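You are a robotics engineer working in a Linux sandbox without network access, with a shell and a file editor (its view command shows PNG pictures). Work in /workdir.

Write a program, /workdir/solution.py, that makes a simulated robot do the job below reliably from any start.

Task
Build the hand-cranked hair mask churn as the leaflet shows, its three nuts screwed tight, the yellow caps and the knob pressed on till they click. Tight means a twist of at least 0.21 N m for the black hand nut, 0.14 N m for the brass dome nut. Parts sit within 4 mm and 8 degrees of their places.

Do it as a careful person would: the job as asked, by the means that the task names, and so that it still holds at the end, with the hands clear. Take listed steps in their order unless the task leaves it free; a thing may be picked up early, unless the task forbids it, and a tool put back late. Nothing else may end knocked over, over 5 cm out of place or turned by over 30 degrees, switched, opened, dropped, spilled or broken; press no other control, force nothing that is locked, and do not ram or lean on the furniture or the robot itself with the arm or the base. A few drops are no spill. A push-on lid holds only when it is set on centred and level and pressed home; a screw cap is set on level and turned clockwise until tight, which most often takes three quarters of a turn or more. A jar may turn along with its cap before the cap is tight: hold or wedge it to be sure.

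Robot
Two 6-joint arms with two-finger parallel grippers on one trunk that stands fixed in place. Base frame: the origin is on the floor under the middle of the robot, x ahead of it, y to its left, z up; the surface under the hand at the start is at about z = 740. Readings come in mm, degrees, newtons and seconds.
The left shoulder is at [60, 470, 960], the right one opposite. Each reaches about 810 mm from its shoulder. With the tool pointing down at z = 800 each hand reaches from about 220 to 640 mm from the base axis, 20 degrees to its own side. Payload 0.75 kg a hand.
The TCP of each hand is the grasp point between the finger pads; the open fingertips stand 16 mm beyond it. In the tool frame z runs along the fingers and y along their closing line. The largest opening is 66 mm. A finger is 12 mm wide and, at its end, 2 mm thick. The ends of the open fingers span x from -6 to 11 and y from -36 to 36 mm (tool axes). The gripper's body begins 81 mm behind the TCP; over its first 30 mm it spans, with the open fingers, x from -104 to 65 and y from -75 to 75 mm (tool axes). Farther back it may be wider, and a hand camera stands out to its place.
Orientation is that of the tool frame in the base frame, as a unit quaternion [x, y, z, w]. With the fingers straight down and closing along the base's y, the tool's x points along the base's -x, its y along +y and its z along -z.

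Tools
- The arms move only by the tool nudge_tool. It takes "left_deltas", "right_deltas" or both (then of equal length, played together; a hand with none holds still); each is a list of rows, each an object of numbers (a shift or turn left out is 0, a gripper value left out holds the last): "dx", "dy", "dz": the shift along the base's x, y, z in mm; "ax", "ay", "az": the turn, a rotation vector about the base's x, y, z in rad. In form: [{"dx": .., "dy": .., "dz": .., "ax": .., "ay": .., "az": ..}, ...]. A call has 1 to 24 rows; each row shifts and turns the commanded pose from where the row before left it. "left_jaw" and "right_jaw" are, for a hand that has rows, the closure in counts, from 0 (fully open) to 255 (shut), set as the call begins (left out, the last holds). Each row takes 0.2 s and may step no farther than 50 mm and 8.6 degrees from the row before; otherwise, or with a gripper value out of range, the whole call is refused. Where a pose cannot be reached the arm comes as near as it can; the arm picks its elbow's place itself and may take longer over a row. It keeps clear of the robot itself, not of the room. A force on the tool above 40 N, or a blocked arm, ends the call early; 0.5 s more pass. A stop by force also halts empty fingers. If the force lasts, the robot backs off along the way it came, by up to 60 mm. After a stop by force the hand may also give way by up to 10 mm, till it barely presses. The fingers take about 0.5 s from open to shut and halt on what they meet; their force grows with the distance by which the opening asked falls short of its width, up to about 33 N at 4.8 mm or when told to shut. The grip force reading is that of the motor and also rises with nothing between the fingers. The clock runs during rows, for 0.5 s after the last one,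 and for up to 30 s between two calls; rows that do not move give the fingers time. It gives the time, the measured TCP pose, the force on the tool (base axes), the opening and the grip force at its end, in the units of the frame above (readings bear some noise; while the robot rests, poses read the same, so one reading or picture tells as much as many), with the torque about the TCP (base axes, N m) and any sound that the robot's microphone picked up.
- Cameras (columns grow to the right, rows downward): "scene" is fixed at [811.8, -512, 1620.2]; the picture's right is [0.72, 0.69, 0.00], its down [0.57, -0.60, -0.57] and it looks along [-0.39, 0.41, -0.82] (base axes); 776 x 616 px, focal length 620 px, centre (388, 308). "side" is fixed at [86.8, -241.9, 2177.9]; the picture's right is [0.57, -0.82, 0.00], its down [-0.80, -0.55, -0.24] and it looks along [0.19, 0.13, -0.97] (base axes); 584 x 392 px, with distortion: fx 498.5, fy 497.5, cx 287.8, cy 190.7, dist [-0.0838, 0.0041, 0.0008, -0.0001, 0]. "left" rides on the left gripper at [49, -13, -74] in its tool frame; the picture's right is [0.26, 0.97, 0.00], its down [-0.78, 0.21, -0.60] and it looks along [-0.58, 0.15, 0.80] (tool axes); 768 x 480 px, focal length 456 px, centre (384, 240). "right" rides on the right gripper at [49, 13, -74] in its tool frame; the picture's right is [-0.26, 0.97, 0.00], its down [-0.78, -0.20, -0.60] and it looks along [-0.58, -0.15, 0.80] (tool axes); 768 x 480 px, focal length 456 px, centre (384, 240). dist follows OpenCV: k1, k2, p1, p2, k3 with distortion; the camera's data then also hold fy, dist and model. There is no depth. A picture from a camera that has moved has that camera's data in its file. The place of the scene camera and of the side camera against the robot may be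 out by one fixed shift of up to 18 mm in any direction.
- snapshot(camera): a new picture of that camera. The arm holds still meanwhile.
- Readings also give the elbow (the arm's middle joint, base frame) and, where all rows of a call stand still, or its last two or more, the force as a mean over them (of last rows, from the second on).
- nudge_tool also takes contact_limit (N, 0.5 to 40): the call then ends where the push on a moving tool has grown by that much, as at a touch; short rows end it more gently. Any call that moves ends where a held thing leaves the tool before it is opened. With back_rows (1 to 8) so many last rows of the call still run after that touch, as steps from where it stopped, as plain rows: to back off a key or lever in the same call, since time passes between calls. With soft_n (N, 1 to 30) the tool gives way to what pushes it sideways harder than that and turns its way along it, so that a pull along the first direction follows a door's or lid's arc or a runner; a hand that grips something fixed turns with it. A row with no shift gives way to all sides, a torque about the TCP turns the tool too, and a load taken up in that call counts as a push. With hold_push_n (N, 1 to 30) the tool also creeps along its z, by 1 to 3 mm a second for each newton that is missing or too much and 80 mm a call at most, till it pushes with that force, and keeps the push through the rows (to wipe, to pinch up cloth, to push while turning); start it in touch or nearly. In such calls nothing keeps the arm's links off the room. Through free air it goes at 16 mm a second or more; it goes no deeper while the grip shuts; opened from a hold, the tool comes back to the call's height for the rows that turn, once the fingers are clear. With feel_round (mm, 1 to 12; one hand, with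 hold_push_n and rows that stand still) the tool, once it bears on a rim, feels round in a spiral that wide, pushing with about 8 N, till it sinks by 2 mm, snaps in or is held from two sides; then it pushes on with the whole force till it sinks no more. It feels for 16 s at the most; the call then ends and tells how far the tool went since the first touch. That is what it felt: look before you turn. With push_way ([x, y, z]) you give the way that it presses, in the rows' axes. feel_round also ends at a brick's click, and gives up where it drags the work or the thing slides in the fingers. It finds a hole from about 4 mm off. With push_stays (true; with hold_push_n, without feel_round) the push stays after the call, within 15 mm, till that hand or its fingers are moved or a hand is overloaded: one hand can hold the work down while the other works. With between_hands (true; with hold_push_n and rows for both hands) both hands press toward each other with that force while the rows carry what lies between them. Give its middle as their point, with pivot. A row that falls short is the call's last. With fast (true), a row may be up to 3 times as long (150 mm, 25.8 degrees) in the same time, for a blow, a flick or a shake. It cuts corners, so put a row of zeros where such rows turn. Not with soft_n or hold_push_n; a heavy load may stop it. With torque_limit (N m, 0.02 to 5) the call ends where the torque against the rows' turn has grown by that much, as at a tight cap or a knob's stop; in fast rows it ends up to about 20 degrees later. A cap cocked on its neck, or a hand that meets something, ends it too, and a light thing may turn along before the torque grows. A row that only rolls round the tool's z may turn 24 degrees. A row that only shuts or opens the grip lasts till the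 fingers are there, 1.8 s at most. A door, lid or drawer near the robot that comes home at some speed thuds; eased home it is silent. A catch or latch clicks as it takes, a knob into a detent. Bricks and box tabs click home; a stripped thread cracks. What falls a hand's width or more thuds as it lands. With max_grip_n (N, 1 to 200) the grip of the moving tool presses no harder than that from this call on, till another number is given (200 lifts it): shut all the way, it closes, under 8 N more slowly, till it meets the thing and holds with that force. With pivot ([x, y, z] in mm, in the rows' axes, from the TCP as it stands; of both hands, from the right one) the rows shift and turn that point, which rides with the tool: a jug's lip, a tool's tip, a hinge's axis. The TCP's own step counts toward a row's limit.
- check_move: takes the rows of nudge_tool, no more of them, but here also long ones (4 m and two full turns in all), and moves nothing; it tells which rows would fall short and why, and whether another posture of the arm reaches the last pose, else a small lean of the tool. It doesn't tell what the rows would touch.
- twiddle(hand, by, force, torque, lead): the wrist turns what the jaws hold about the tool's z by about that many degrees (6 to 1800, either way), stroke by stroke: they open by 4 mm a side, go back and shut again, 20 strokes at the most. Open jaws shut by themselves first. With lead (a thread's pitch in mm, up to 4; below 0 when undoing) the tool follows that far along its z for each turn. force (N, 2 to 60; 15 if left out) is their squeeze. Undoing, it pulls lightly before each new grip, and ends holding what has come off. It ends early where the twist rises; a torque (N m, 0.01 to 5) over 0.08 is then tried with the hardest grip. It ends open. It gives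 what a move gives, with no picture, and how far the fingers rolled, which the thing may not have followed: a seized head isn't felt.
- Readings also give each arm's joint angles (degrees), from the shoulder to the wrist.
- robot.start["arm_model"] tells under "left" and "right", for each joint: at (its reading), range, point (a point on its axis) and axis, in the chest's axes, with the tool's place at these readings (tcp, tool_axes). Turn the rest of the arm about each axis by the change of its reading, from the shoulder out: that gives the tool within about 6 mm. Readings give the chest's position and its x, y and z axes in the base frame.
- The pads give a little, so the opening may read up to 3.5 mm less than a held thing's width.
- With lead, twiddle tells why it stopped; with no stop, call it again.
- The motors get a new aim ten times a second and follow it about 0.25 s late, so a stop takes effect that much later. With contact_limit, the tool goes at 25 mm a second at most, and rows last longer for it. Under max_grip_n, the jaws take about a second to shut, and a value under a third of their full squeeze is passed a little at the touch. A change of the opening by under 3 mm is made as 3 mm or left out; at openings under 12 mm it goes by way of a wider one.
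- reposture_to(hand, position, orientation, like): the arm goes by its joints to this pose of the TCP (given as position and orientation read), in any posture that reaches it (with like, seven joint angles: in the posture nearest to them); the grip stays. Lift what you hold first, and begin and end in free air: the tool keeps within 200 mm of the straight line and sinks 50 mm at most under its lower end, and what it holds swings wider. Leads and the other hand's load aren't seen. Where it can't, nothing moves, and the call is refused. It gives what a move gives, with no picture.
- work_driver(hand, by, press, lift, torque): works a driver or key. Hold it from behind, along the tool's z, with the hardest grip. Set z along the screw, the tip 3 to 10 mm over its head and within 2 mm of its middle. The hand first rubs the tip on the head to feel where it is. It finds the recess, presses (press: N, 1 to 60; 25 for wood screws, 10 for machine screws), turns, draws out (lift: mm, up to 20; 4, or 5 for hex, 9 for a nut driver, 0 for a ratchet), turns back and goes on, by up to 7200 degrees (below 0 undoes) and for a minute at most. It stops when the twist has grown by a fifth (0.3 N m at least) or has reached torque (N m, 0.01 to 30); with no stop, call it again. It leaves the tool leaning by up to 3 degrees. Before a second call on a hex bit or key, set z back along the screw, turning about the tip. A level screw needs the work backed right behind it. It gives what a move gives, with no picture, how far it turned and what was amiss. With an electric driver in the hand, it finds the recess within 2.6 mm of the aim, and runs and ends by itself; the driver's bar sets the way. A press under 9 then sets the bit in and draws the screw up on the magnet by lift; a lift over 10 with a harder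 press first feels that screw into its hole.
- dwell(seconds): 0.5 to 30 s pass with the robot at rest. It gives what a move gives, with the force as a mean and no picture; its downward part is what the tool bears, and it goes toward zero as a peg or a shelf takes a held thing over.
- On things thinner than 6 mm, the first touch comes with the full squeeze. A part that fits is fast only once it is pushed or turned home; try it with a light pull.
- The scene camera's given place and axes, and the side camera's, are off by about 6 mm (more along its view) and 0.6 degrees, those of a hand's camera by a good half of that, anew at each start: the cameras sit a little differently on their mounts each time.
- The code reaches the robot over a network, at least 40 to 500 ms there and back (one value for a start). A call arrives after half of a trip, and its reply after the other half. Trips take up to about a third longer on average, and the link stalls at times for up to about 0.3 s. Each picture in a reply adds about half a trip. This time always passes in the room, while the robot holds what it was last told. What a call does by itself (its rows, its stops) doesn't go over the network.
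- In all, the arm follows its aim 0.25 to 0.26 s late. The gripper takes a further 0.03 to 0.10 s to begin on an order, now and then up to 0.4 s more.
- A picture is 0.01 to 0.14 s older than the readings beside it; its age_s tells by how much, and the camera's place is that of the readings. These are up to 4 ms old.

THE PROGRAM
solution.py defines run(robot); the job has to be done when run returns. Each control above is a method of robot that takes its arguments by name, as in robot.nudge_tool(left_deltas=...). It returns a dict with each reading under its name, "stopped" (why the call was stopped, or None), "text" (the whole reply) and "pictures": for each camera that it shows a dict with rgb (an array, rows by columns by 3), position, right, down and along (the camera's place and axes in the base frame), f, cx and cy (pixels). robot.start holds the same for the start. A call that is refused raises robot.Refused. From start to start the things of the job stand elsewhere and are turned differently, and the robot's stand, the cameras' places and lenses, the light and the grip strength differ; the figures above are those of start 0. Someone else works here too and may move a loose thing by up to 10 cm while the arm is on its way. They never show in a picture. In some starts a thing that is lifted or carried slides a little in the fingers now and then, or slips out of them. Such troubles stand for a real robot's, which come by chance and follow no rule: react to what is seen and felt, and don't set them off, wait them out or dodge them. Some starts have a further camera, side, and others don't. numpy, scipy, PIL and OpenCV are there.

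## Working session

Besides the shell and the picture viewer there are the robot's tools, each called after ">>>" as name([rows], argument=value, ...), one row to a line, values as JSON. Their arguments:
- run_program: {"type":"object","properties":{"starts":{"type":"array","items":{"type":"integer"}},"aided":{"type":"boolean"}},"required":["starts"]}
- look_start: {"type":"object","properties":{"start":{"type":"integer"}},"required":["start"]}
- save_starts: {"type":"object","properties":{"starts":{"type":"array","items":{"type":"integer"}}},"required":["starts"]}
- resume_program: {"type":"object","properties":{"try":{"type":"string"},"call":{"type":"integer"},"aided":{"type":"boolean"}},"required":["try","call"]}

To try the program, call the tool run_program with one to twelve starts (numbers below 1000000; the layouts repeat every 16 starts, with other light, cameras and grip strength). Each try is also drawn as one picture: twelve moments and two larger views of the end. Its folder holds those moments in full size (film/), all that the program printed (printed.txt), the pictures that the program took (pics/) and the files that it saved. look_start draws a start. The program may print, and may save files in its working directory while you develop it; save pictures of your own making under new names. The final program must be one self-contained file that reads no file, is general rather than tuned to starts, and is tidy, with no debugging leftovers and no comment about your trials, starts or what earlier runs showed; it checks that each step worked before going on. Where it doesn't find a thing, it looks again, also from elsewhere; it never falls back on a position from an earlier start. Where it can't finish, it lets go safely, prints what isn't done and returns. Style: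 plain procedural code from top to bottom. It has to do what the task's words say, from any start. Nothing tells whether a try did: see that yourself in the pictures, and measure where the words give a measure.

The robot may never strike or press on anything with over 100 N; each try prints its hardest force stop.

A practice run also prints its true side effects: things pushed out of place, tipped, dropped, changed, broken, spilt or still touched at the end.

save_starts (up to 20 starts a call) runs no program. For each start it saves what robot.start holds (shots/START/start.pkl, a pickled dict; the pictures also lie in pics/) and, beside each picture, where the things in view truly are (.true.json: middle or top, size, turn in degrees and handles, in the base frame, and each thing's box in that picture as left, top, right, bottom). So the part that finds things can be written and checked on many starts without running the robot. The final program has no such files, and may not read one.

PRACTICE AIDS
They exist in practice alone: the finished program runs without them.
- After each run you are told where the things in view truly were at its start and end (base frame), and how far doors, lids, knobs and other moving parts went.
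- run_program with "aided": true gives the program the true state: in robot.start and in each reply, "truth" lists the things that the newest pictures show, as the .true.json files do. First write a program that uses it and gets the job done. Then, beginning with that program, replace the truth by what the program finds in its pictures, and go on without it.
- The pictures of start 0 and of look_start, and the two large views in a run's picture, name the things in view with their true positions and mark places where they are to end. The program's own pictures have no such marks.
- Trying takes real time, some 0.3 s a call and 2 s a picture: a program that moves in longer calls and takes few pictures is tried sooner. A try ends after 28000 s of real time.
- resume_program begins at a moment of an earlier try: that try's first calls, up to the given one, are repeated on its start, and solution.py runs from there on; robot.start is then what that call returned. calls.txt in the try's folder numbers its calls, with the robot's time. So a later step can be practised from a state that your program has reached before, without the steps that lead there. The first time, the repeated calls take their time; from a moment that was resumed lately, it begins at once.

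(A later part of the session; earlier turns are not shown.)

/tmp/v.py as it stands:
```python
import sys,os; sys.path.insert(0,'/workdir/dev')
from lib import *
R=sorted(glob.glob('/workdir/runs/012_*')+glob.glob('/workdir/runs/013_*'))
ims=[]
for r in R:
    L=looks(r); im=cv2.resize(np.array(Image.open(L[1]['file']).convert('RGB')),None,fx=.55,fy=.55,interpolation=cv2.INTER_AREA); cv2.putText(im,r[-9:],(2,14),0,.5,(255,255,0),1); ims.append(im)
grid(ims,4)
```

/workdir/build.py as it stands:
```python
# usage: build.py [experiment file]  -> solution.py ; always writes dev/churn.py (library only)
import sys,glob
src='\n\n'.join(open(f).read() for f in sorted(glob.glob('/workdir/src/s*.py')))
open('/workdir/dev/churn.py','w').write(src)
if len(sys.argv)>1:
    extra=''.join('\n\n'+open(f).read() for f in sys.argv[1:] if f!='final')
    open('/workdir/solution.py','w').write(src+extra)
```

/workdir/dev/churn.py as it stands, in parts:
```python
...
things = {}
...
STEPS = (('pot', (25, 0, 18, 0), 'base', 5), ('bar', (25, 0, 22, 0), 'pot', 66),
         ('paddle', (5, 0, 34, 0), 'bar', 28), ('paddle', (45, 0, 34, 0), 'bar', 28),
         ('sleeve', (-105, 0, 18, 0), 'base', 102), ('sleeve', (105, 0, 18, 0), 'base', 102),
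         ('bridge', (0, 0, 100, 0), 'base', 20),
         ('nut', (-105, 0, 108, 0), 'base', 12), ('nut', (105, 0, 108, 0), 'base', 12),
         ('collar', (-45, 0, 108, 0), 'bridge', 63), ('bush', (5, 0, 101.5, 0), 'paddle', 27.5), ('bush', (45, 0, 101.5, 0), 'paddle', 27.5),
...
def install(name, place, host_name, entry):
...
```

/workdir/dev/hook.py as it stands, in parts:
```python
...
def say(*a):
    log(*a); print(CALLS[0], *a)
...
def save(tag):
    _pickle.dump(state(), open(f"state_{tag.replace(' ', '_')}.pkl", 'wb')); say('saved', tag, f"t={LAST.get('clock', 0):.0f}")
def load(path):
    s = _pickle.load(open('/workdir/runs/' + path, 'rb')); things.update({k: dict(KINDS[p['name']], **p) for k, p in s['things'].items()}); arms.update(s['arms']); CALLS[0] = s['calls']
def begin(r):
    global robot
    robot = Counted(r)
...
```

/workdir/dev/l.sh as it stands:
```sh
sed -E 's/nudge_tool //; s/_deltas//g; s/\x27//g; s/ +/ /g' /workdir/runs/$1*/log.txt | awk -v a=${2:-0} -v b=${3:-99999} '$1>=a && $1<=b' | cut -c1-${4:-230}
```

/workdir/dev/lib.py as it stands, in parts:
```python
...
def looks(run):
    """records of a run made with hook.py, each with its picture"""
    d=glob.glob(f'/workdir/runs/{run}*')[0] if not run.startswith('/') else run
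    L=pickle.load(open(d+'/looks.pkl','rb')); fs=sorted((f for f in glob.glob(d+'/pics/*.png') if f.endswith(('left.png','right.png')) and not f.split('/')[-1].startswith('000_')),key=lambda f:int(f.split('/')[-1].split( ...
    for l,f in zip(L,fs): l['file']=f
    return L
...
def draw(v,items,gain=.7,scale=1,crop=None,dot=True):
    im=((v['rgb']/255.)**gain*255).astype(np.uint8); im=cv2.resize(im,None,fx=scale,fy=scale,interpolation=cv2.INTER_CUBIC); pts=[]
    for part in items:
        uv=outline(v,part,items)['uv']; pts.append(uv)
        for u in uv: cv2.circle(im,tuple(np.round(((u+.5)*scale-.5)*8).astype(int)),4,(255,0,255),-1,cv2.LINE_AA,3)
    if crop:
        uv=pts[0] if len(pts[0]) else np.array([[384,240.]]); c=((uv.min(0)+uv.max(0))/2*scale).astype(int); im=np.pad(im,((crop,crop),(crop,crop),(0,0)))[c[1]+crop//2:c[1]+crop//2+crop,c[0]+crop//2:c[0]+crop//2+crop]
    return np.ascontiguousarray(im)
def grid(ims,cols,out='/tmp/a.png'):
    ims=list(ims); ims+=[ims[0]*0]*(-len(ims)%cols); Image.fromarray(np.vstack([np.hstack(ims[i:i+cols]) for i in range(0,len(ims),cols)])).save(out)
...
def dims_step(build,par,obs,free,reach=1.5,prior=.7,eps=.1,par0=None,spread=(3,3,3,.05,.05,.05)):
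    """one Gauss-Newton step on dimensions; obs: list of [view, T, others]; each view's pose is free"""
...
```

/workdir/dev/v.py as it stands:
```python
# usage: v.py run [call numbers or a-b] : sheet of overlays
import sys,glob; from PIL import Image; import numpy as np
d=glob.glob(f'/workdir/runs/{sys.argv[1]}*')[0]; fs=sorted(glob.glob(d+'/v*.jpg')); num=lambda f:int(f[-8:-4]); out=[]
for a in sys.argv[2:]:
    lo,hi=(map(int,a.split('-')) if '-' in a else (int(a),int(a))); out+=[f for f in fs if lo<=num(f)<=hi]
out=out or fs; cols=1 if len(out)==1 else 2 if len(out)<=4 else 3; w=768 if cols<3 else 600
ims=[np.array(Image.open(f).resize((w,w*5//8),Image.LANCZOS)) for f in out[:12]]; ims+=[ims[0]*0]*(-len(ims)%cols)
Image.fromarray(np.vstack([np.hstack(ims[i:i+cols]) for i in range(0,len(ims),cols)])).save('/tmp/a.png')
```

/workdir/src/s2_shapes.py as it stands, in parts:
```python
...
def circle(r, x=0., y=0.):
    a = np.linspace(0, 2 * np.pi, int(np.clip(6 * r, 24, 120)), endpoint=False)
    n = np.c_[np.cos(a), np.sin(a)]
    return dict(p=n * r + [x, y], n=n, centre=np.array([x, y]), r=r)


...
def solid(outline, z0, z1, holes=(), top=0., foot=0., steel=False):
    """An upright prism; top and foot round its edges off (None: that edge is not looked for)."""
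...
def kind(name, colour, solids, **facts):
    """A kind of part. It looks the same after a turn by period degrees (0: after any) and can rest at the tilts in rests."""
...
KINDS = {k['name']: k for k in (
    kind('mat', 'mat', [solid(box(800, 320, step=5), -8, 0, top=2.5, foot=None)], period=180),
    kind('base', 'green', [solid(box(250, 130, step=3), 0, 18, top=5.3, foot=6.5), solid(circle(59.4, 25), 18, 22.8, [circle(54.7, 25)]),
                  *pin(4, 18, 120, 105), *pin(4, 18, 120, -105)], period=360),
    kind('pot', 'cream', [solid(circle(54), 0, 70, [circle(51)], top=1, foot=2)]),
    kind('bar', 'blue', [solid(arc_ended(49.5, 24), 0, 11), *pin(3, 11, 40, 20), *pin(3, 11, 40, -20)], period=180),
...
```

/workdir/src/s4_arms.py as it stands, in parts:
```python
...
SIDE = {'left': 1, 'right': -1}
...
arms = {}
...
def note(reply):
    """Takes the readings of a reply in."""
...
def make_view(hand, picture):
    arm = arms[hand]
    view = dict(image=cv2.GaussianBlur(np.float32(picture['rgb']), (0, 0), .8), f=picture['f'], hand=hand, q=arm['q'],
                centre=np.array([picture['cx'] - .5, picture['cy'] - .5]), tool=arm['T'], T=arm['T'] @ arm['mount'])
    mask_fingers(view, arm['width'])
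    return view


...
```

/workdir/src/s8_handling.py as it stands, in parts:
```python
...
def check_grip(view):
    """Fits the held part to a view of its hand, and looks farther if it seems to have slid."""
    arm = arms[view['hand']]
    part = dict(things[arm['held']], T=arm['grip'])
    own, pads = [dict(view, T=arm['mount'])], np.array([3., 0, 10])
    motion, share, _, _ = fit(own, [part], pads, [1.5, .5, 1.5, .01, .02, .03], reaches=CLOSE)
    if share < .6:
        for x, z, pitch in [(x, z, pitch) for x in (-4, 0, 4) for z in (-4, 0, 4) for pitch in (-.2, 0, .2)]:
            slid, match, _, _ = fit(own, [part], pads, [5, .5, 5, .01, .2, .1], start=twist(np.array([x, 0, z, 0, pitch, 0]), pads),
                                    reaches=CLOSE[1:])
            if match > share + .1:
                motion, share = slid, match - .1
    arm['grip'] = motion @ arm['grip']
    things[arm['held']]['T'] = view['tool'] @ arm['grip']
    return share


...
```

>>> run_program(starts=[1,2], aided=true)

```text
start 1: the program crashed; ended at 222 s after 92 calls; force stops 0; side effects: ch pot is still touched; picture: runs/020_start1/film.png
truly, at the start (base frame, mm): churn base middle [493.0, 10.0, 808.0], turned -90.0 degrees; enamel pot middle [550.0, 232.0, 783.0], turned -90.0 degrees; pivot bar middle [435.0, 402.0, 768.0], turned -178.0 degrees; wire paddle middle [447.0, 187.0, 800.0], turned -49.0 degrees; black sleeve middle [408.0, 360.0, 789.0], turned -90.0 degrees; brass bush middle [369.0, 225.0, 755.0], turned 34.0 degrees; small gear middle [587.0, -359.0, 754.0], turned 159.0 degrees; wire paddle middle [615.0, 427.0, 792.0], turned -40.0 degrees; black sleeve middle [343.0, 360.0, 789.0], turned -90.0 degrees; brass bush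 middle [417.0, 298.0, 755.0], turned 119.0 degrees; small gear middle [457.0, -399.0, 752.0], turned -47.0 degrees; green bridge middle [353.0, 10.0, 791.0], turned -90.0 degrees; steel collar middle [484.0, -195.0, 752.0], turned 77.0 degrees; big gear middle [583.0, -204.0, 770.0], turned 151.0 degrees; crank arm middle [403.0, -195.0, 761.0], turned -90.0 degrees; yellow shaft cap middle [324.0, -403.0, 749.0], turned -4.0 degrees
truly, at the end (base frame, mm): churn base middle [459.0, -26.0, 808.0], turned -91.0 degrees; enamel pot middle [457.0, -1.0, 802.0], turned -134.0 degrees; pivot bar middle [435.0, 402.0, 768.0], turned -178.0 degrees; wire paddle middle [447.0, 187.0, 800.0], turned -49.0 degrees; black sleeve middle [408.0, 360.0, 789.0], turned -90.0 degrees; brass bush middle [369.0, 225.0, 755.0], turned 34.0 degrees; small gear middle [587.0, -359.0, 754.0], turned 159.0 degrees; wire paddle middle [615.0, 427.0, 792.0], turned -40.0 degrees; black sleeve middle [343.0, 360.0, 789.0], turned -90.0 degrees; brass bush middle [417.0, 298.0, 755.0], turned 119.0 degrees; small gear middle [457.0, -399.0, 752.0], turned -47.0 degrees; green bridge middle [353.0, 10.0, 791.0], turned -90.0 degrees; steel collar middle [484.0, -195.0, 752.0], turned 77.0 degrees; big gear middle [583.0, -204.0, 770.0], turned 151.0 degrees; crank arm middle [403.0, -195.0, 761.0], turned -90.0 degrees; yellow shaft cap middle [324.0, -403.0, 749.0], turned -4.0 degrees
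46 {'mat': 0, 'bridge': np.float64(0.77), 'base': np.float64(0.72), 'sleeve': np.float64(0.92), 'sleeve 2': np.float64(0.88), 'bar': np.float64(0.8), 'big gear': np.float64(0.79), 'pot': np.float64(0.71), 'knob': np.float64(0.84), 'gear': np.float64(0.83), 'gear 2': np.float64(0.82), 'cap': np.float64(0.8), 'dome nut': np.float64(0.76), 'bush': np.float64(0.76), 'bush 2': np.float64(0.71), 'cap 2': np.float64(0.66), 'nut': np.float64(0.63), 'nut 2': np.float64(0.62), 'collar': np.float64(0.85), 'paddle': np.float64(0.7), 'crank': np.float64(0.68), 'paddle 2': np.float64(0.65)}
46 saved survey t=99
46 site [456.6 -25.9 747.8]
71 base [455.1 -26.4 747.9]
71 saved slid t=166
Traceback (most recent call last):
  File "solution.py", line 1625, in run
    install(*s); save(str(i))
    ~~~~~~~^^^^
  File "solution.py", line 1521, in install
    enter(hand, goal, -4)
    ~~~~~^^^^^^^^^^^^^^^^
  File "solution.py", line 1501, in enter
    raise Trouble(f"the {arms[hand]['held']} does not go down")
<run_path>.Trouble: the pot does not go down

start 2: the program crashed; ended at 239 s after 91 calls; force stops 0; side effects: ch pot is still touched; picture: runs/020_start2/film.png
truly, at the start (base frame, mm): churn base middle [493.0, 10.0, 808.0], turned -90.0 degrees; enamel pot middle [564.0, 219.0, 783.0], turned -155.0 degrees; pivot bar middle [603.0, 408.0, 768.0], turned 16.0 degrees; wire paddle middle [341.0, 165.0, 800.0], turned -2.0 degrees; black sleeve middle [408.0, 360.0, 789.0], turned -90.0 degrees; brass bush middle [325.0, 224.0, 755.0], turned -72.0 degrees; small gear middle [483.0, -288.0, 754.0], turned -128.0 degrees; wire paddle middle [341.0, 441.0, 792.0], turned -174.0 degrees; black sleeve middle [343.0, 360.0, 789.0], turned -90.0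 degrees; brass bush middle [551.0, 354.0, 755.0], turned 180.0 degrees; small gear middle [624.0, -389.0, 752.0], turned -6.0 degrees; green bridge middle [353.0, 10.0, 791.0], turned -90.0 degrees; steel collar middle [295.0, -35.0, 751.0], turned -144.0 degrees; big gear middle [522.0, -204.0, 770.0], turned -94.0 degrees; crank arm middle [403.0, -195.0, 761.0], turned -90.0 degrees; yellow shaft cap middle [534.0, -417.0, 747.0], turned -21.0 degrees
truly, at the end (base frame, mm): churn base middle [461.0, -26.0, 808.0], turned -91.0 degrees; enamel pot middle [458.0, 0.0, 805.0], turned 163.0 degrees; pivot bar middle [603.0, 408.0, 768.0], turned 16.0 degrees; wire paddle middle [341.0, 165.0, 800.0], turned -2.0 degrees; black sleeve middle [408.0, 360.0, 789.0], turned -90.0 degrees; brass bush middle [325.0, 224.0, 755.0], turned -72.0 degrees; small gear middle [483.0, -288.0, 754.0], turned -128.0 degrees; wire paddle middle [341.0, 441.0, 792.0], turned -174.0 degrees; black sleeve middle [343.0, 360.0, 789.0], turned -90.0 degrees; brass bush middle [551.0, 354.0, 755.0], turned 179.0 degrees; small gear middle [625.0, -389.0, 752.0], turned -6.0 degrees; green bridge middle [353.0, 10.0, 791.0], turned -90.0 degrees; steel collar middle [295.0, -35.0, 751.0], turned -144.0 degrees; big gear middle [522.0, -204.0, 770.0], turned -94.0 degrees; crank arm middle [403.0, -195.0, 761.0], turned -90.0 degrees; yellow shaft cap middle [534.0, -417.0, 747.0], turned -21.0 degrees
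46 {'mat': 0, 'bridge': np.float64(0.77), 'base': np.float64(0.72), 'sleeve': np.float64(0.95), 'sleeve 2': np.float64(0.94), 'bar': np.float64(0.82), 'big gear': np.float64(0.77), 'pot': np.float64(0.74), 'cap': np.float64(0.88), 'gear': np.float64(0.86), 'knob': np.float64(0.86), 'gear 2': np.float64(0.81), 'cap 2': np.float64(0.8), 'bush': np.float64(0.76), 'nut': np.float64(0.75), 'dome nut': np.float64(0.72), 'bush 2': np.float64(0.67), 'nut 2': np.float64(0.61), 'collar': np.float64(0.79), 'paddle': np.float64(0.72), 'crank': np.float64(0.69), 'paddle 2': np.float64(0.69)}
46 saved survey t=110
46 site [458.2 -22.6 748. ]
69 base [456.9 -23.2 747.7]
69 saved slid t=179
Traceback (most recent call last):
  File "solution.py", line 1625, in run
    install(*s); save(str(i))
    ~~~~~~~^^^^
  File "solution.py", line 1521, in install
    enter(hand, goal, -4)
    ~~~~~^^^^^^^^^^^^^^^^
  File "solution.py", line 1501, in enter
    raise Trouble(f"the {arms[hand]['held']} does not go down")
<run_path>.Trouble: the pot does not go down
```

```bash
cd /workdir; sh dev/l.sh 020_start1 47 99 250; sh dev/l.sh 020_start2 76 99 420
```

```text
47 {left: 24, left_jaw: 0} t=134 l p=[467.1 115.1 828.8] F=[-4.7 4.5 0.1] w=65.9 g=0.1 
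48 {left: 1, left_jaw: 0} t=135 l p=[467.4 114.9 828.8] F=[-5.1 3.8 1.3] w=65.9 g=0.0 
49 churn 0.67 [-0.2 0.4 0. ] [-0. -0.1 -0. ] z -0.2
50 {left: 2} t=137 l p=[467.9 113.5 854.1] F=[ 0.7 -1.1 -3.5] w=65.9 g=0.0 
51 {left: 4, left_jaw: 178} t=138 l p=[492.7 114.5 826.6] F=[-4.8 4.7 1.2] w=19.5 g=0.1 
52 {left: 4} t=140 l p=[493.4 112.1 814.4] F=[-0.1 -1.1 1.9] w=19.5 g=0.0 
53 {left: 2} t=140 l p=[492.7 113.3 804.5] F=[0.1 0.4 2.4] w=19.5 g=0.0 
54 {right: 24, right_jaw: 0} t=146 r p=[ 470.4 -102.7 828.8] F=[-5. -5.2 1.5] w=65.9 g=0.0 
55 {right: 1, right_jaw: 0} t=147 r p=[ 470.8 -102.4 828.8] F=[-5.8 -4.3 1.3] w=65.9 g=0.1 
56 churn 0.76 [ 0.7 -0.7 -0.4] [ 0. -0.1 -0. ] z -0.6
57 {right: 4, right_jaw: 178} t=149 r p=[495. -92.6 827. ] F=[-7.1 -5.8 1.5] w=19.5 g=0.0 
58 {right: 4} t=150 r p=[493.1 -90. 814.6] F=[0. 0.4 1.9] w=19.5 g=0.0 
59 {right: 2} t=151 r p=[493.3 -89.7 807.5] F=[0.4 0.4 2.6] w=19.5 g=0.0 
60 {left: 1, right: 1, left_jaw: 255, right_jaw: 255} t=152 l p=[491.7 112.9 802. ] F=[-2.1 0.2 6. ] w=7.4 g=32.6 r p=[493.2 -89.8 805.8] F=[3.4 2.9 5.3] w=7.4 g=33.1 
61 {left: 17, right: 17} t=156 l p=[455.5 77.6 803.5] F=[-3.6 3.9 -4.7] w=7.4 g=33.1 r p=[ 456. -125.6 806.4] F=[ 9. 7.6 -8.5] w=7.4 g=32.9 
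62 {left: 3, right: 3} t=157 l p=[458.7 75.9 806.4] F=[ -2.8 1.6 -10.4] w=7.4 g=33.2 r p=[ 458.5 -127. 807.9] F=[-1. -0.3 -8.2] w=7.4 g=33.0 
63 {left: 2, right: 2} t=158 l p=[458.2 76.1 802.2] F=[-0.5 -0.4 3.9] w=7.7 g=32.8 r p=[ 457.6 -126.7 806.1] F=[2.2 0.6 2. ] w=7.7 g=33.7 
64 {left: 1, left_jaw: 155} t=159 l p=[459. 77.1 801.8] F=[ 0.7 -0.5 1.7] w=25.6 g=0.1 
65 {right: 1, right_jaw: 155} t=160 r p=[ 457.6 -126.7 806.1] F=[-1.3 -1.2 0. ] w=25.6 g=0.0 
66 {left: 2} t=162 l p=[461.3 74.6 828.8] F=[-0.2 -1.1 -3.5] w=25.6 g=0.0 
67 {left: 4, left_jaw: 0} t=163 l p=[433.9 80.6 835.3] F=[ 6.1 -6. -1.7] w=65.6 g=0.1 
68 churn 0.71 [-1.2 0.8 1. ] [-0.1 0.1 -0.5] z 0.5
69 {right: 2} t=164 r p=[ 458.8 -127. 833.5] F=[ 0. 0.2 -3.2] w=25.6 g=0.1 
70 {right: 4, right_jaw: 0} t=166 r p=[ 438.4 -138.6 841.7] F=[ 5.6 5.3 -1.2] w=65.6 g=0.1 
71 churn 0.75 [ 0.6 -0.2 -0.6] [ 0. -0.1 0.4] z -0.1
71 base [455.1 -26.4 747.9]
71 saved slid t=166
71 plan pot 0.5 [(left, np.float64(0.5), tilt, 15, array([455.4, -1.3, 765.8]))]
72 {right: 22} t=172 r p=[ 296.2 -395.9 1048.4] F=[4.9 1.7 1.6] w=65.6 g=0.1 
73 {left: 4} t=173 l p=[435.3 79.3 886.3] F=[ 1.1 -1.4 -3.2] w=65.6 g=0.1 
74 {left: 22, left_jaw: 0} t=178 l p=[467.7 268.1 878. ] F=[0.7 0.3 2.5] w=65.6 g=0.1 
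75 part pot True 0.76 [-0.1 0.5 0.6] [-0.2 0. -0. ]
76 {left: 11, left_jaw: 185} t=181 l p=[518.7 187.3 832.5] F=[ 0.5 -0.1 1.7] w=17.9 g=0.0 
77 {left: 4} t=183 l p=[520.2 187.4 823.6] F=[0.3 0.1 2.5] w=17.9 g=0.1 
78 {left: 2} t=184 l p=[519.3 187.8 814.4] F=[-0.1 -0.8 3. ] w=17.9 g=0.1 
79 {left: 1, left_jaw: 255} t=185 l p=[519.4 187.9 814.2] F=[0. 0.4 4.8] w=1.9 g=33.3 
80 {left: 6} t=186 l p=[520.5 188.7 850.4] F=[ 1.9 -0.8 -6.1] w=1.9 g=32.8 
81 {left: 14} t=190 l p=[503.5 78.2 857.4] F=[-8.2 6. -1.6] w=1.9 g=33.2 
82 grip 0.47 [-1.8 -0.7 -0.3] [ 0.3 -1. 0.1]
82 churn 0.6 [-0.5 1.3 0.2] [ 0.2 0. -0.3] z 0.1
83 {left: 9} t=193 l p=[506.1 74.5 962.9] F=[-2.8 1.6 -3.9] w=1.9 g=33.1 
84 {left: 13} t=196 l p=[403.7 -12.9 850.9] F=[ 0. -0.1 0.7] w=1.9 g=33.1 
85 grip 0.63 [ 2.3 -0.9 5.9] [ 0.1 0.8 -1. ]
85 churn 0.44 [ 1.1 -0.3 0.4] [-0.2 -0. 0.6] z 0.5
86 {left: 4} t=198 l p=[408.4 -15.1 847.8] F=[-1.5 1.5 0.8] w=1.9 g=33.1 
87 {left: 4} t=200 l p=[408. -15.5 847.3] F=[-0.2 0. 0. ] w=1.9 g=33.2 
88 {left: 4} t=201 l p=[407.8 -16.2 847.2] F=[ 0.2 -0.6 -0.2] w=1.9 g=32.7 
88 hover 11 [ 0.6 -0.3 10.8]
89 true pot mine [24.4 -0.2 63.8] yaw -135.1 tilt 0.1 true [24. -0.6 56. ] yaw -41.0 tilt 1 z [20. 92.]
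90 {left: 3, contact_limit: 12} t=203 l p=[407.6 -17.4 843.7] F=[-1.1 1.9 1.3] w=1.9 g=33.4 stopped in row 3 (left hand): the force on the tool changed by as much as was asked; the commanded pose now lies on the rows line, as far along as the tool go
90 lower -4 False [ 1.1 -1.1 6.9] [-1.1 1.9 1.3]
91 {left: 2, hold_push_n: 8, push_way: [0, 0, -1], feel_round: 4} t=220 l p=[402.8 -12.6 843.3] F=[ 3.8 -5. 4.9] w=1.9 g=32.9 the left tool went since the first touch: [-4.5, 4.7, -0.5]
92 {left: 3, contact_limit: 12} t=222 l p=[403.8 -12.8 842.9] F=[ 1.7 -2.8 1.4] w=1.9 g=32.9 stopped in row 2 (left hand): the force on the tool changed by as much as was asked; the commanded pose now lies on the rows line, as far along as the tool g
92 lower -4 False [-0.3 -1.7 7.6] [ 1.7 -2.8 1.4]
76 {left: 2} t=198 l p=[544.2 164.9 816. ] F=[ 0.8 -0.2 2.4] w=18.5 g=0.1 
77 {left: 1, left_jaw: 255} t=199 l p=[544.4 165.1 815.7] F=[ 0. -0.5 4.3] w=3.4 g=32.6 
78 {left: 6} t=201 l p=[543.1 165.3 851. ] F=[ 0.3 0. -7. ] w=3.4 g=33.0 
79 {left: 10} t=204 l p=[483.8 104.7 865.7] F=[ 7. -5.1 -5.4] w=3.4 g=32.9 
80 grip 0.6 [ 2.4 -0.9 -5.6] [ 0.1 7.8 -1.9]
80 churn 0.74 [-0.4 1.3 -0.1] [0.1 0. 0.1] z -0.4
81 {left: 9} t=207 l p=[484.8 102.4 964.4] F=[ 1.1 -0.4 -5.4] w=3.4 g=32.8 
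82 {left: 13} t=211 l p=[405.4 -22.5 856.9] F=[ 0.2 -1.4 1.1] w=3.4 g=32.6 
83 grip 0.71 [ 0.2 -0.2 0. ] [ 0.1 -0.1 -0.4]
83 churn 0.5 [1.2 0.3 0.4] [-0. 0. 0.7] z 0.0
84 {left: 4} t=213 l p=[412.8 -24.1 839.6] F=[ 1.4 -1.7 1.2] w=3.4 g=33.0 
85 {left: 4} t=215 l p=[411.5 -25.5 839.3] F=[ 0.6 -1.3 1.9] w=3.4 g=32.9 
86 {left: 4} t=216 l p=[409.4 -26.4 839.3] F=[-1.2 0.1 0.4] w=3.4 g=33.0 
87 {left: 4} t=218 l p=[409.3 -24.7 838.8] F=[-1.2 0.2 3.2] w=3.4 g=33.1 
87 hover 11 [-1. -0.6 10. ]
88 true pot mine [25.3 1.2 63. ] yaw -135.4 tilt 0.1 true [26. -0.5 59. ] yaw -108.0 tilt 7 z [ 15. 104.]
89 {left: 3, contact_limit: 12} t=220 l p=[410.2 -28.5 835.8] F=[-0.7 0.1 9.2] w=3.4 g=33.2 
89 lower -4 False [ 3.9 -2.8 7.4] [-0.7 0.1 9.2]
90 {left: 2, hold_push_n: 8, push_way: [0, 0, -1], feel_round: 4} t=237 l p=[406.1 -28.3 833.8] F=[ 7. -13. 6.4] w=3.4 g=32.8 the left tool went since the first touch: [-3.9, 0.5, -1.9]
91 {left: 3, contact_limit: 12} t=239 l p=[406. -28. 834.] F=[-0.2 0.5 -0.1] w=3.4 g=33.0 stopped in row 3 (left hand): the force on the tool changed by as much as was asked; the commanded pose now lies on the rows line, as far along as the tool got stopped in row 3 (left hand): the force on the tool changed by as much as was asked; the commanded pose now lies on the rows line, as far along as the tool got
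91 lower -4 False [ 0. -3.5 6.4] [-0.2 0.5 -0.1]
```

```bash
cd /workdir; python3 dev/v.py 020_start1 47-99
```

```text
(no output)
```

View /tmp/a.png

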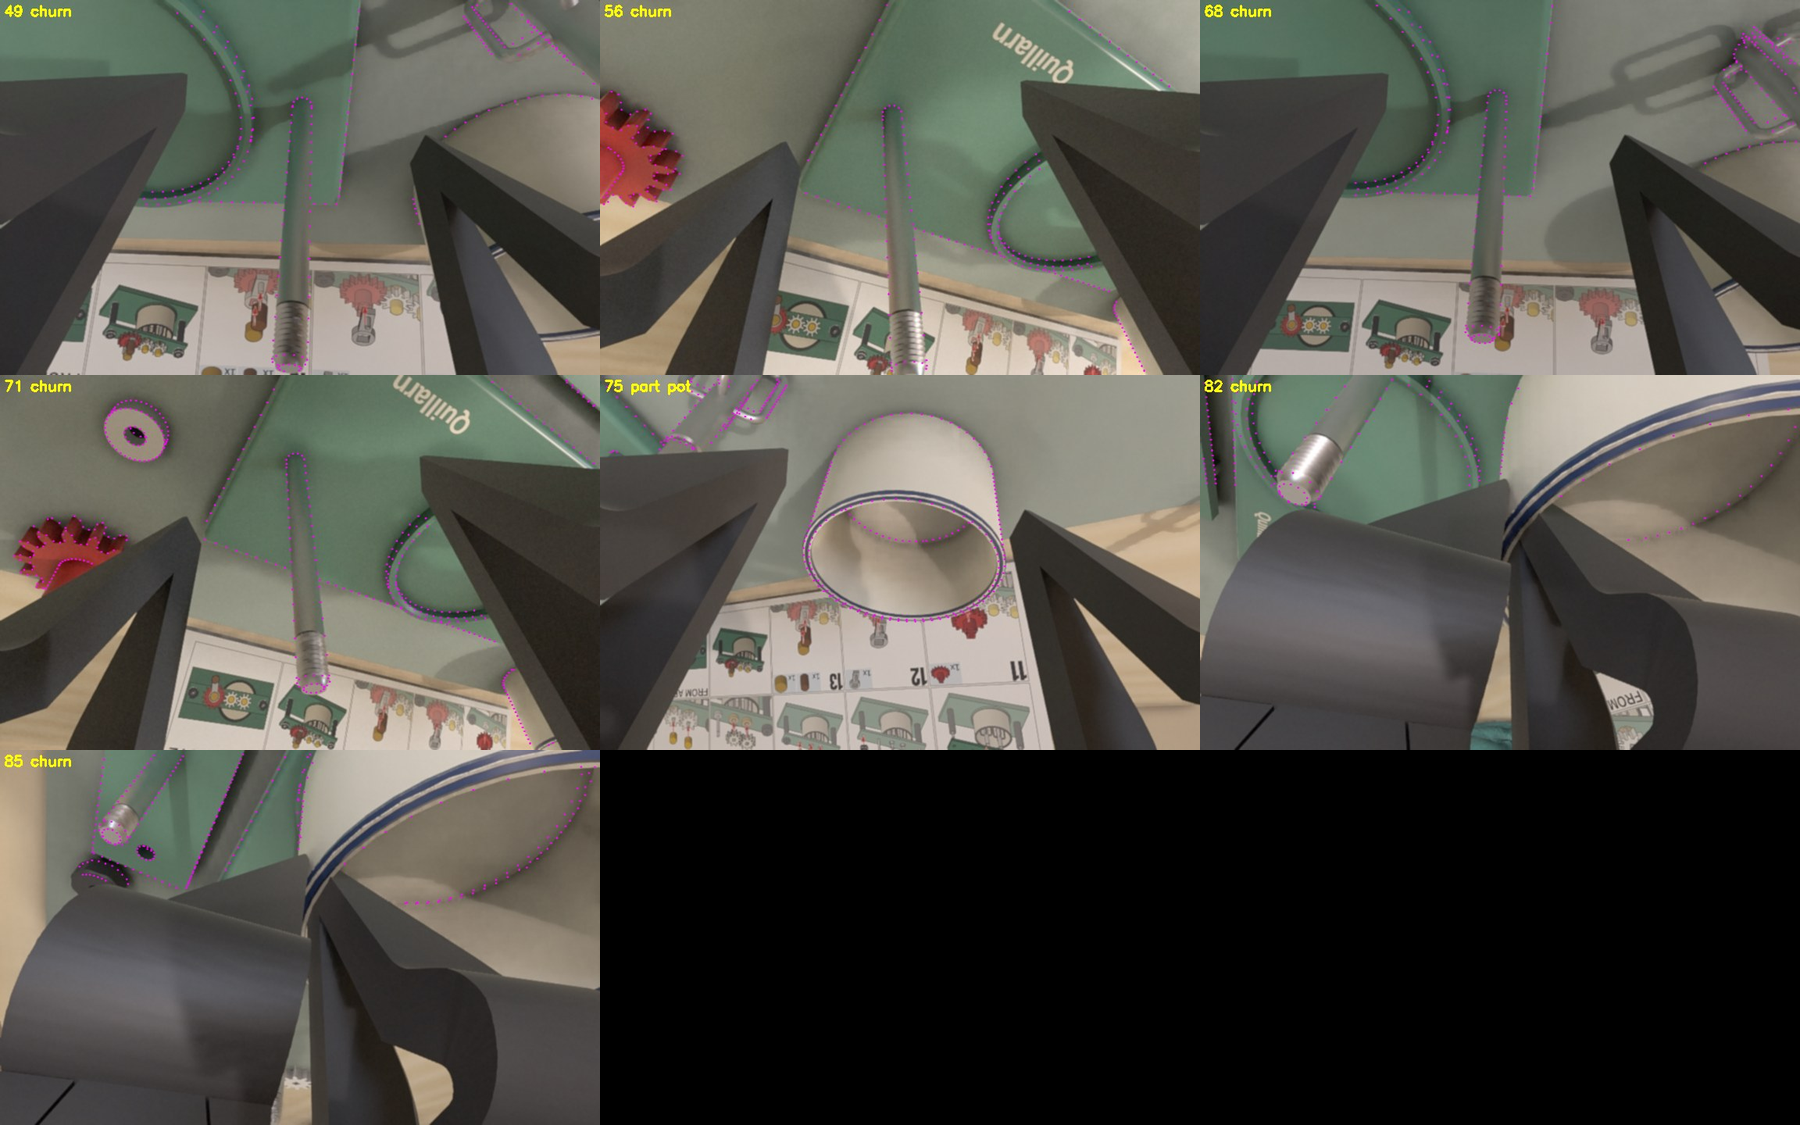

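```bash
cd /workdir/dev; export OMP_NUM_THREADS=1; cat >> lib.py <<'E'
def restore(l):
    """the program's state just before a logged look was used; gives the view"""
    s=l['state']; things.clear(); things.update({k:dict(KINDS[p['name']],**p) for k,p in s['things'].items()})
    for h in SIDE: arms[h]=dict(s['arms'][h])
    rgb=np.array(Image.open(l['file']).convert('RGB')); v=make_view(l['hand'],dict(rgb=rgb,f=455.9,cx=384,cy=240)); v['rgb']=rgb; v['call']=l['call']
    a=arms[l['hand']]
    if a['held']: things[a['held']]['T']=a['T']@a['grip']
    return v
def view_at(run,call): return restore([l for l in looks(run) if l['call']==call][0])
E
python3 - <<'E'
from lib import *
ims=[]
for run,c in (('020_start1',75),('020_start1',82),('020_start2',73),('020_start2',80)):
    try: v=view_at(run,c)
    except Exception as e: print([l['call'] for l in looks(run)]); continue
    ims.append(draw(v,[things['pot']],scale=1.25))
grid(ims,2)
E
```

```text
[4, 6, 8, 10, 12, 14, 16, 18, 20, 23, 26, 28, 30, 32, 34, 36, 38, 40, 42, 45, 49, 55, 67, 69, 72, 80, 83, 88]
```

View /tmp/a.png

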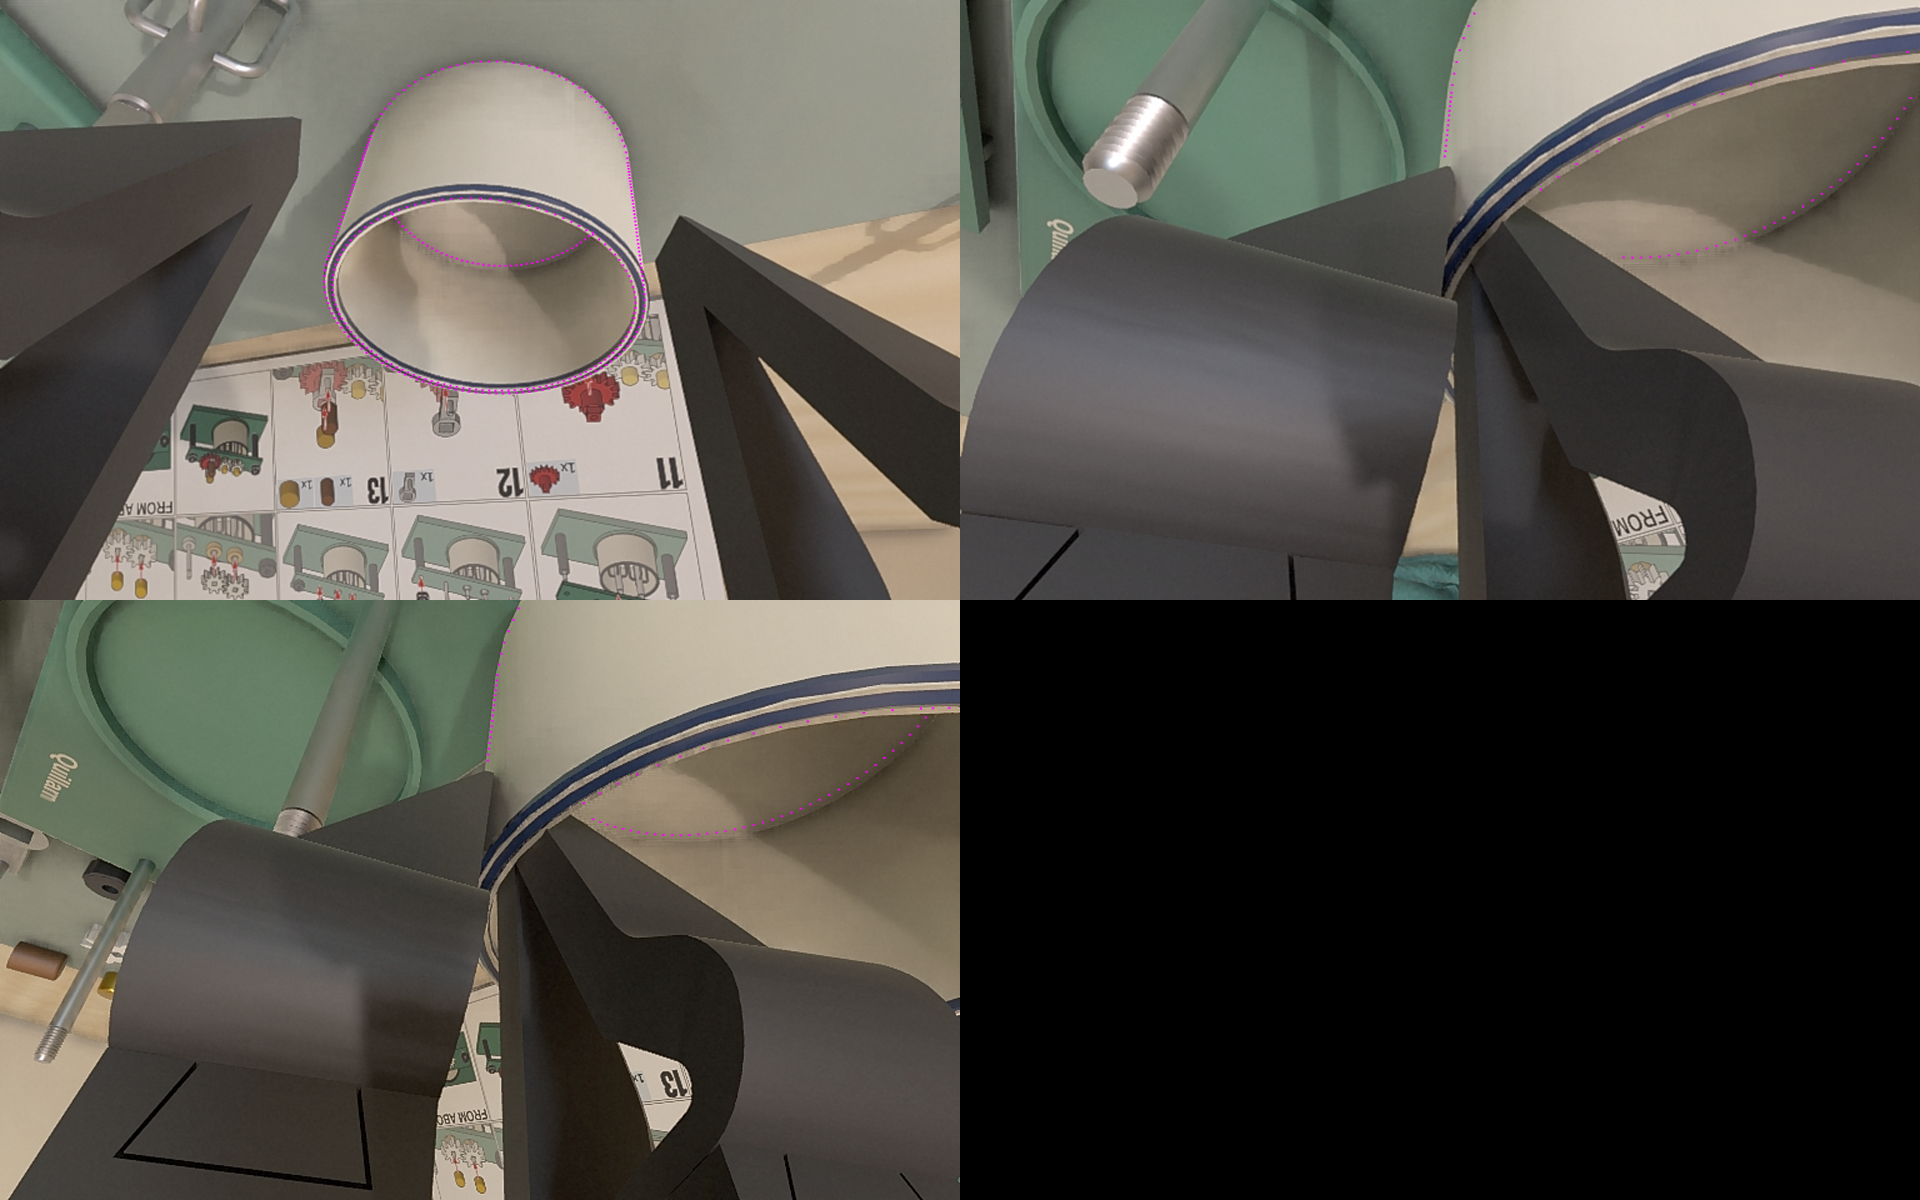

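```bash
cd /workdir/dev; export OMP_NUM_THREADS=1; python3 - <<'E'
from lib import *
obs=[]
for run,c in (('020_start1',75),('020_start1',82),('020_start2',72),('020_start2',80)):
    v=view_at(run,c); obs.append([v,things['pot']['T'].copy()])
def build(p): return [solid(circle(p['R']),0,p['b0'],[circle(p['r'])],top=None,foot=None), solid(circle(p['R']),0,p['fz'],top=None,foot=p['foot']), solid(circle(p['r']),p['fz'],p['fz']+.01,foot=None),
   solid(circle(p['R']),p['b0'],p['b1']),solid(circle(p['R']-.01),p['b1'],70,[circle(p['r'])],top=.5,foot=None),solid(circle(p['t1']),69.9,70,[circle(p['t0'])],foot=None)]
def build(p): return [solid(circle(p['R']),0,p['fz'],top=None,foot=p['foot']), solid(circle(p['R']),p['fz'],p['b0'],[circle(p['r'])],top=None,foot=None), solid(circle(p['r']-.3),p['fz']-.1,p['fz'],foot=None),
   solid(circle(p['R']),p['b0'],p['b1'],[circle(p['r'])]),solid(circle(p['R']),p['b1'],70,[circle(p['r'])],top=.5,foot=None),solid(circle(p['t1']),69.9,70,[circle(p['t0'])],foot=None)]
par=dict(R=54,r=51,fz=4,foot=2,b0=66,b1=69.3,t0=51.8,t1=53.3)
for it in range(9):
    q,sd=dims_step(build,par,obs,['r','fz','foot','b0','b1','t0','t1'],reach=4 if it<3 else 2 if it<6 else 1.5,spread=(1,1,1,.01,.01,.01))
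print(par,sd,q)
k=kind('pot','cream',build(par)); grid([draw(o[0],[dict(k,T=o[1])],scale=1.25) for o in obs],2)
E
```

```text
{'R': 54, 'r': 51.504, 'fz': 3.299, 'foot': 2.45, 'b0': 66.622, 'b1': 68.963, 't0': 51.524, 't1': 53.292} {'r': np.float64(0.07), 'fz': np.float64(0.22), 'foot': np.float64(0.3), 'b0': np.float64(0.09), 'b1': np.float64(0.15), 't0': np.float64(0.07), 't1': np.float64(0.07)} [0.83 0.72 0.85 0.79]
```

View /tmp/a.png

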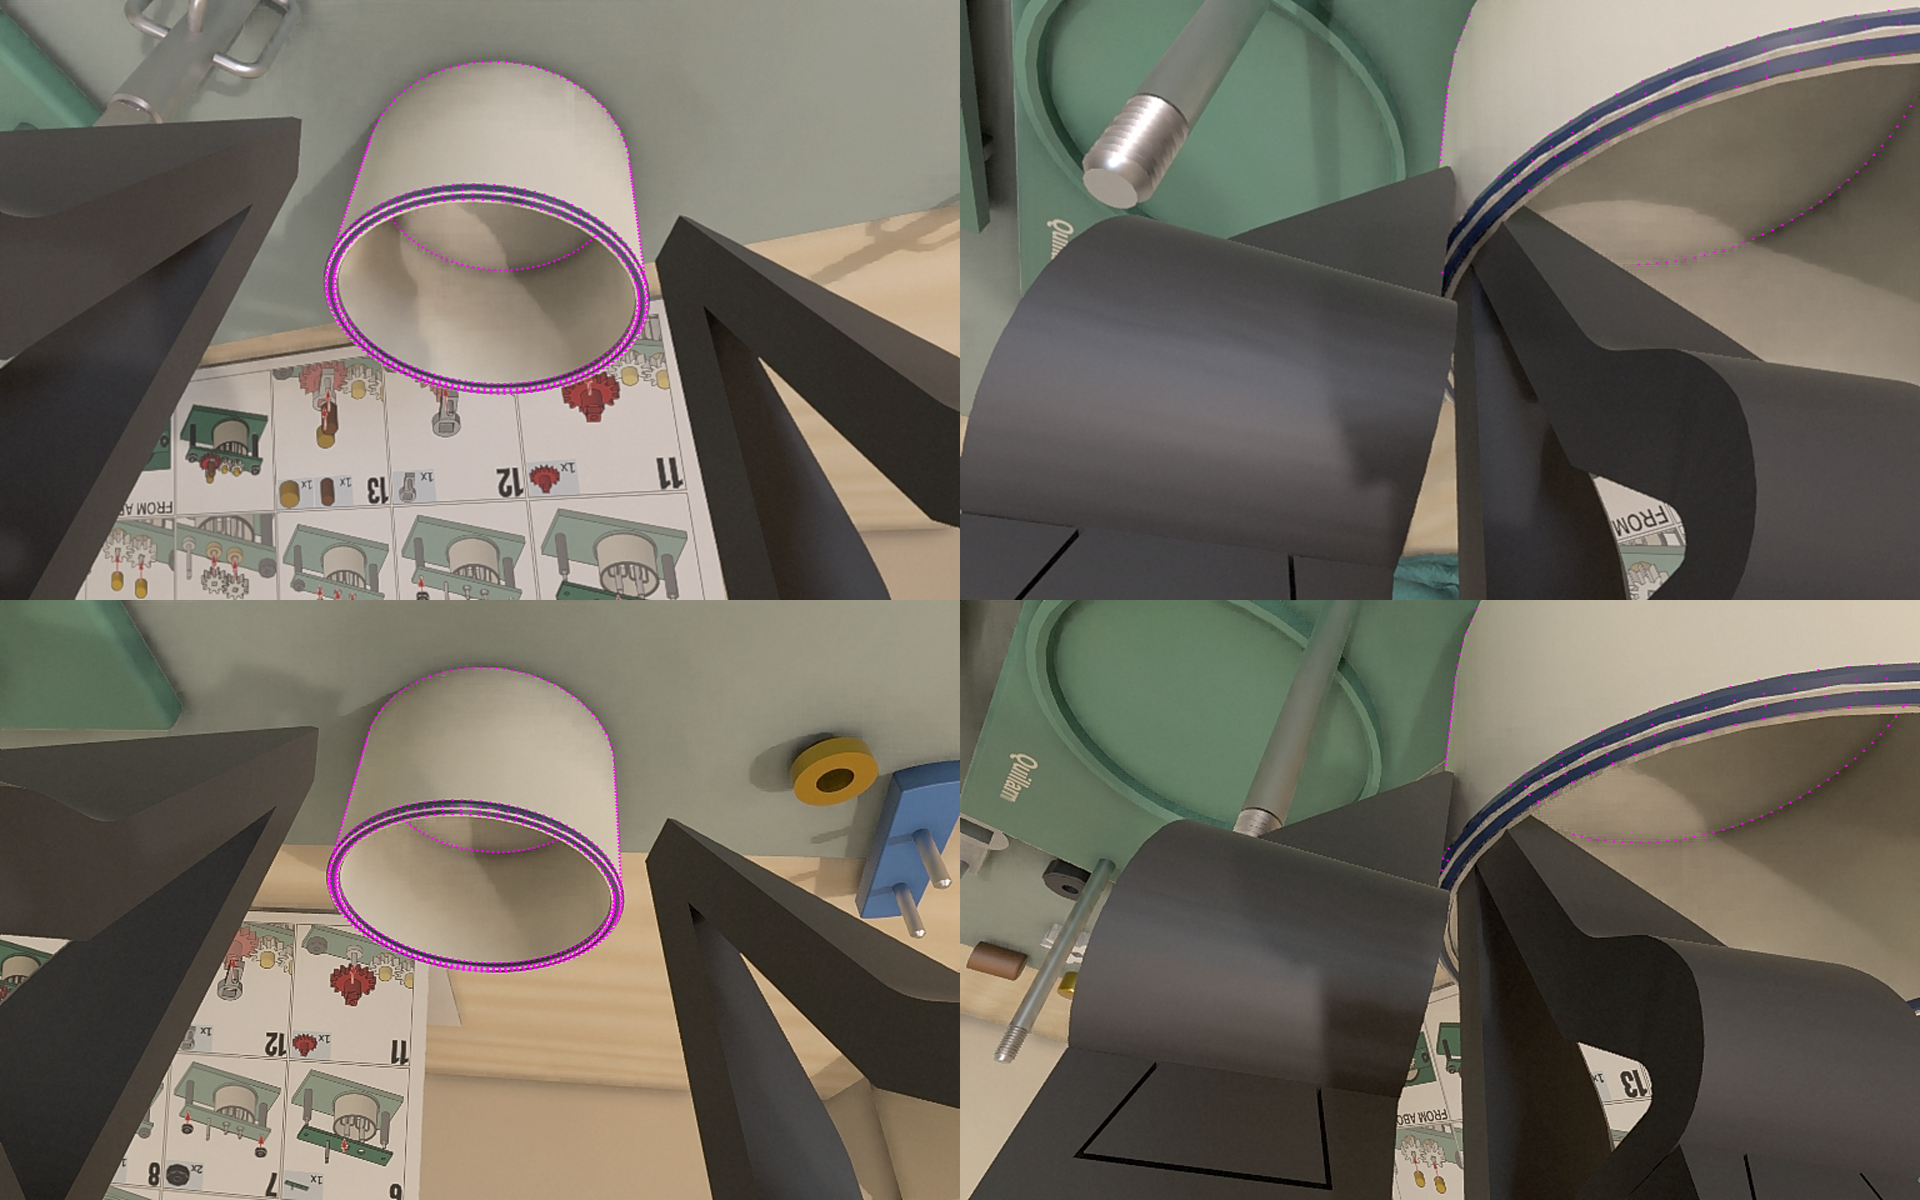

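```bash
cd /workdir; python3 - <<'E'
p='/workdir/src/s2_shapes.py'; s=open(p).read()
s=s.replace("[solid(circle(54), 0, 70, [circle(51)], top=1, foot=2)]),","""[solid(circle(54), 0, 3.6, top=None, foot=2.4), solid(circle(51), 3.5, 3.7, foot=None),
                          solid(circle(54), 3.6, 66.6, [circle(51)], top=None, foot=None), solid(circle(54), 66.6, 69, [circle(51)]),
                          solid(circle(53.3), 69, 70, [circle(51.5)], foot=None)]),""")
open(p,'w').write(s)
p='/workdir/src/s8_handling.py'; s=open(p).read()
s=s.replace("    if share < .6:\n","    if share < .4:\n").replace("            if match > share + .1:\n                motion, share = slid, match - .1","            if match > share + .2:\n                motion, share = slid, match - .2")
open(p,'w').write(s)
E
cat > dev/x21.py <<'E'
def run(r):
    begin(r); load(FROM); note(r.start)
    try:
        for i,s in enumerate(STEPS):
            if FIRST<=i<=LAST_STEP: install(*s); save(str(i))
    except Trouble as e: say('TROUBLE',e)
E
cat > dev/r.sh <<'E'
# usage: r.sh RUN/state first last [xfile]
echo "FROM='$1.pkl'; FIRST=$2; LAST_STEP=$3" > /tmp/from.py; cd /workdir; python3 build.py dev/hook.py dev/hook2.py /tmp/from.py dev/${4:-x21}.py
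E
sh dev/r.sh 020_start1/state_slid 0 6
```

```text
(no output)
```

>>> resume_program(try="020_start1", call=71, aided=true)

```text
start 1: the program ran to its end; ended at 224 s after 22 calls; force stops 0; side effects: ch pot is still touched; picture: runs/021_start1/film.png
truly, at the start (base frame, mm): churn base middle [493.0, 10.0, 808.0], turned -90.0 degrees; enamel pot middle [550.0, 232.0, 783.0], turned -90.0 degrees; pivot bar middle [435.0, 402.0, 768.0], turned -178.0 degrees; wire paddle middle [447.0, 187.0, 800.0], turned -49.0 degrees; black sleeve middle [408.0, 360.0, 789.0], turned -90.0 degrees; brass bush middle [369.0, 225.0, 755.0], turned 34.0 degrees; small gear middle [587.0, -359.0, 754.0], turned 159.0 degrees; wire paddle middle [615.0, 427.0, 792.0], turned -40.0 degrees; black sleeve middle [343.0, 360.0, 789.0], turned -90.0 degrees; brass bush middle [417.0, 298.0, 755.0], turned 119.0 degrees; small gear middle [457.0, -399.0, 752.0], turned -47.0 degrees; green bridge middle [353.0, 10.0, 791.0], turned -90.0 degrees; steel collar middle [484.0, -195.0, 752.0], turned 77.0 degrees; big gear middle [583.0, -204.0, 770.0], turned 151.0 degrees; crank arm middle [403.0, -195.0, 761.0], turned -90.0 degrees; yellow shaft cap middle [324.0, -403.0, 749.0], turned -4.0 degrees
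truly, at the end (base frame, mm): churn base middle [459.0, -26.0, 808.0], turned -91.0 degrees; enamel pot middle [458.0, 0.0, 801.0], turned -133.0 degrees; pivot bar middle [435.0, 402.0, 768.0], turned -178.0 degrees; wire paddle middle [447.0, 187.0, 800.0], turned -49.0 degrees; black sleeve middle [408.0, 360.0, 789.0], turned -90.0 degrees; brass bush middle [369.0, 225.0, 755.0], turned 34.0 degrees; small gear middle [587.0, -359.0, 754.0], turned 159.0 degrees; wire paddle middle [615.0, 427.0, 792.0], turned -40.0 degrees; black sleeve middle [343.0, 360.0, 789.0], turned -90.0 degrees; brass bush middle [417.0, 298.0, 755.0], turned 119.0 degrees; small gear middle [457.0, -399.0, 752.0], turned -47.0 degrees; green bridge middle [353.0, 10.0, 791.0], turned -90.0 degrees; steel collar middle [484.0, -195.0, 752.0], turned 77.0 degrees; big gear middle [583.0, -204.0, 770.0], turned 151.0 degrees; crank arm middle [403.0, -195.0, 761.0], turned -90.0 degrees; yellow shaft cap middle [324.0, -403.0, 749.0], turned -4.0 degrees
93 TROUBLE the pot does not go down
```

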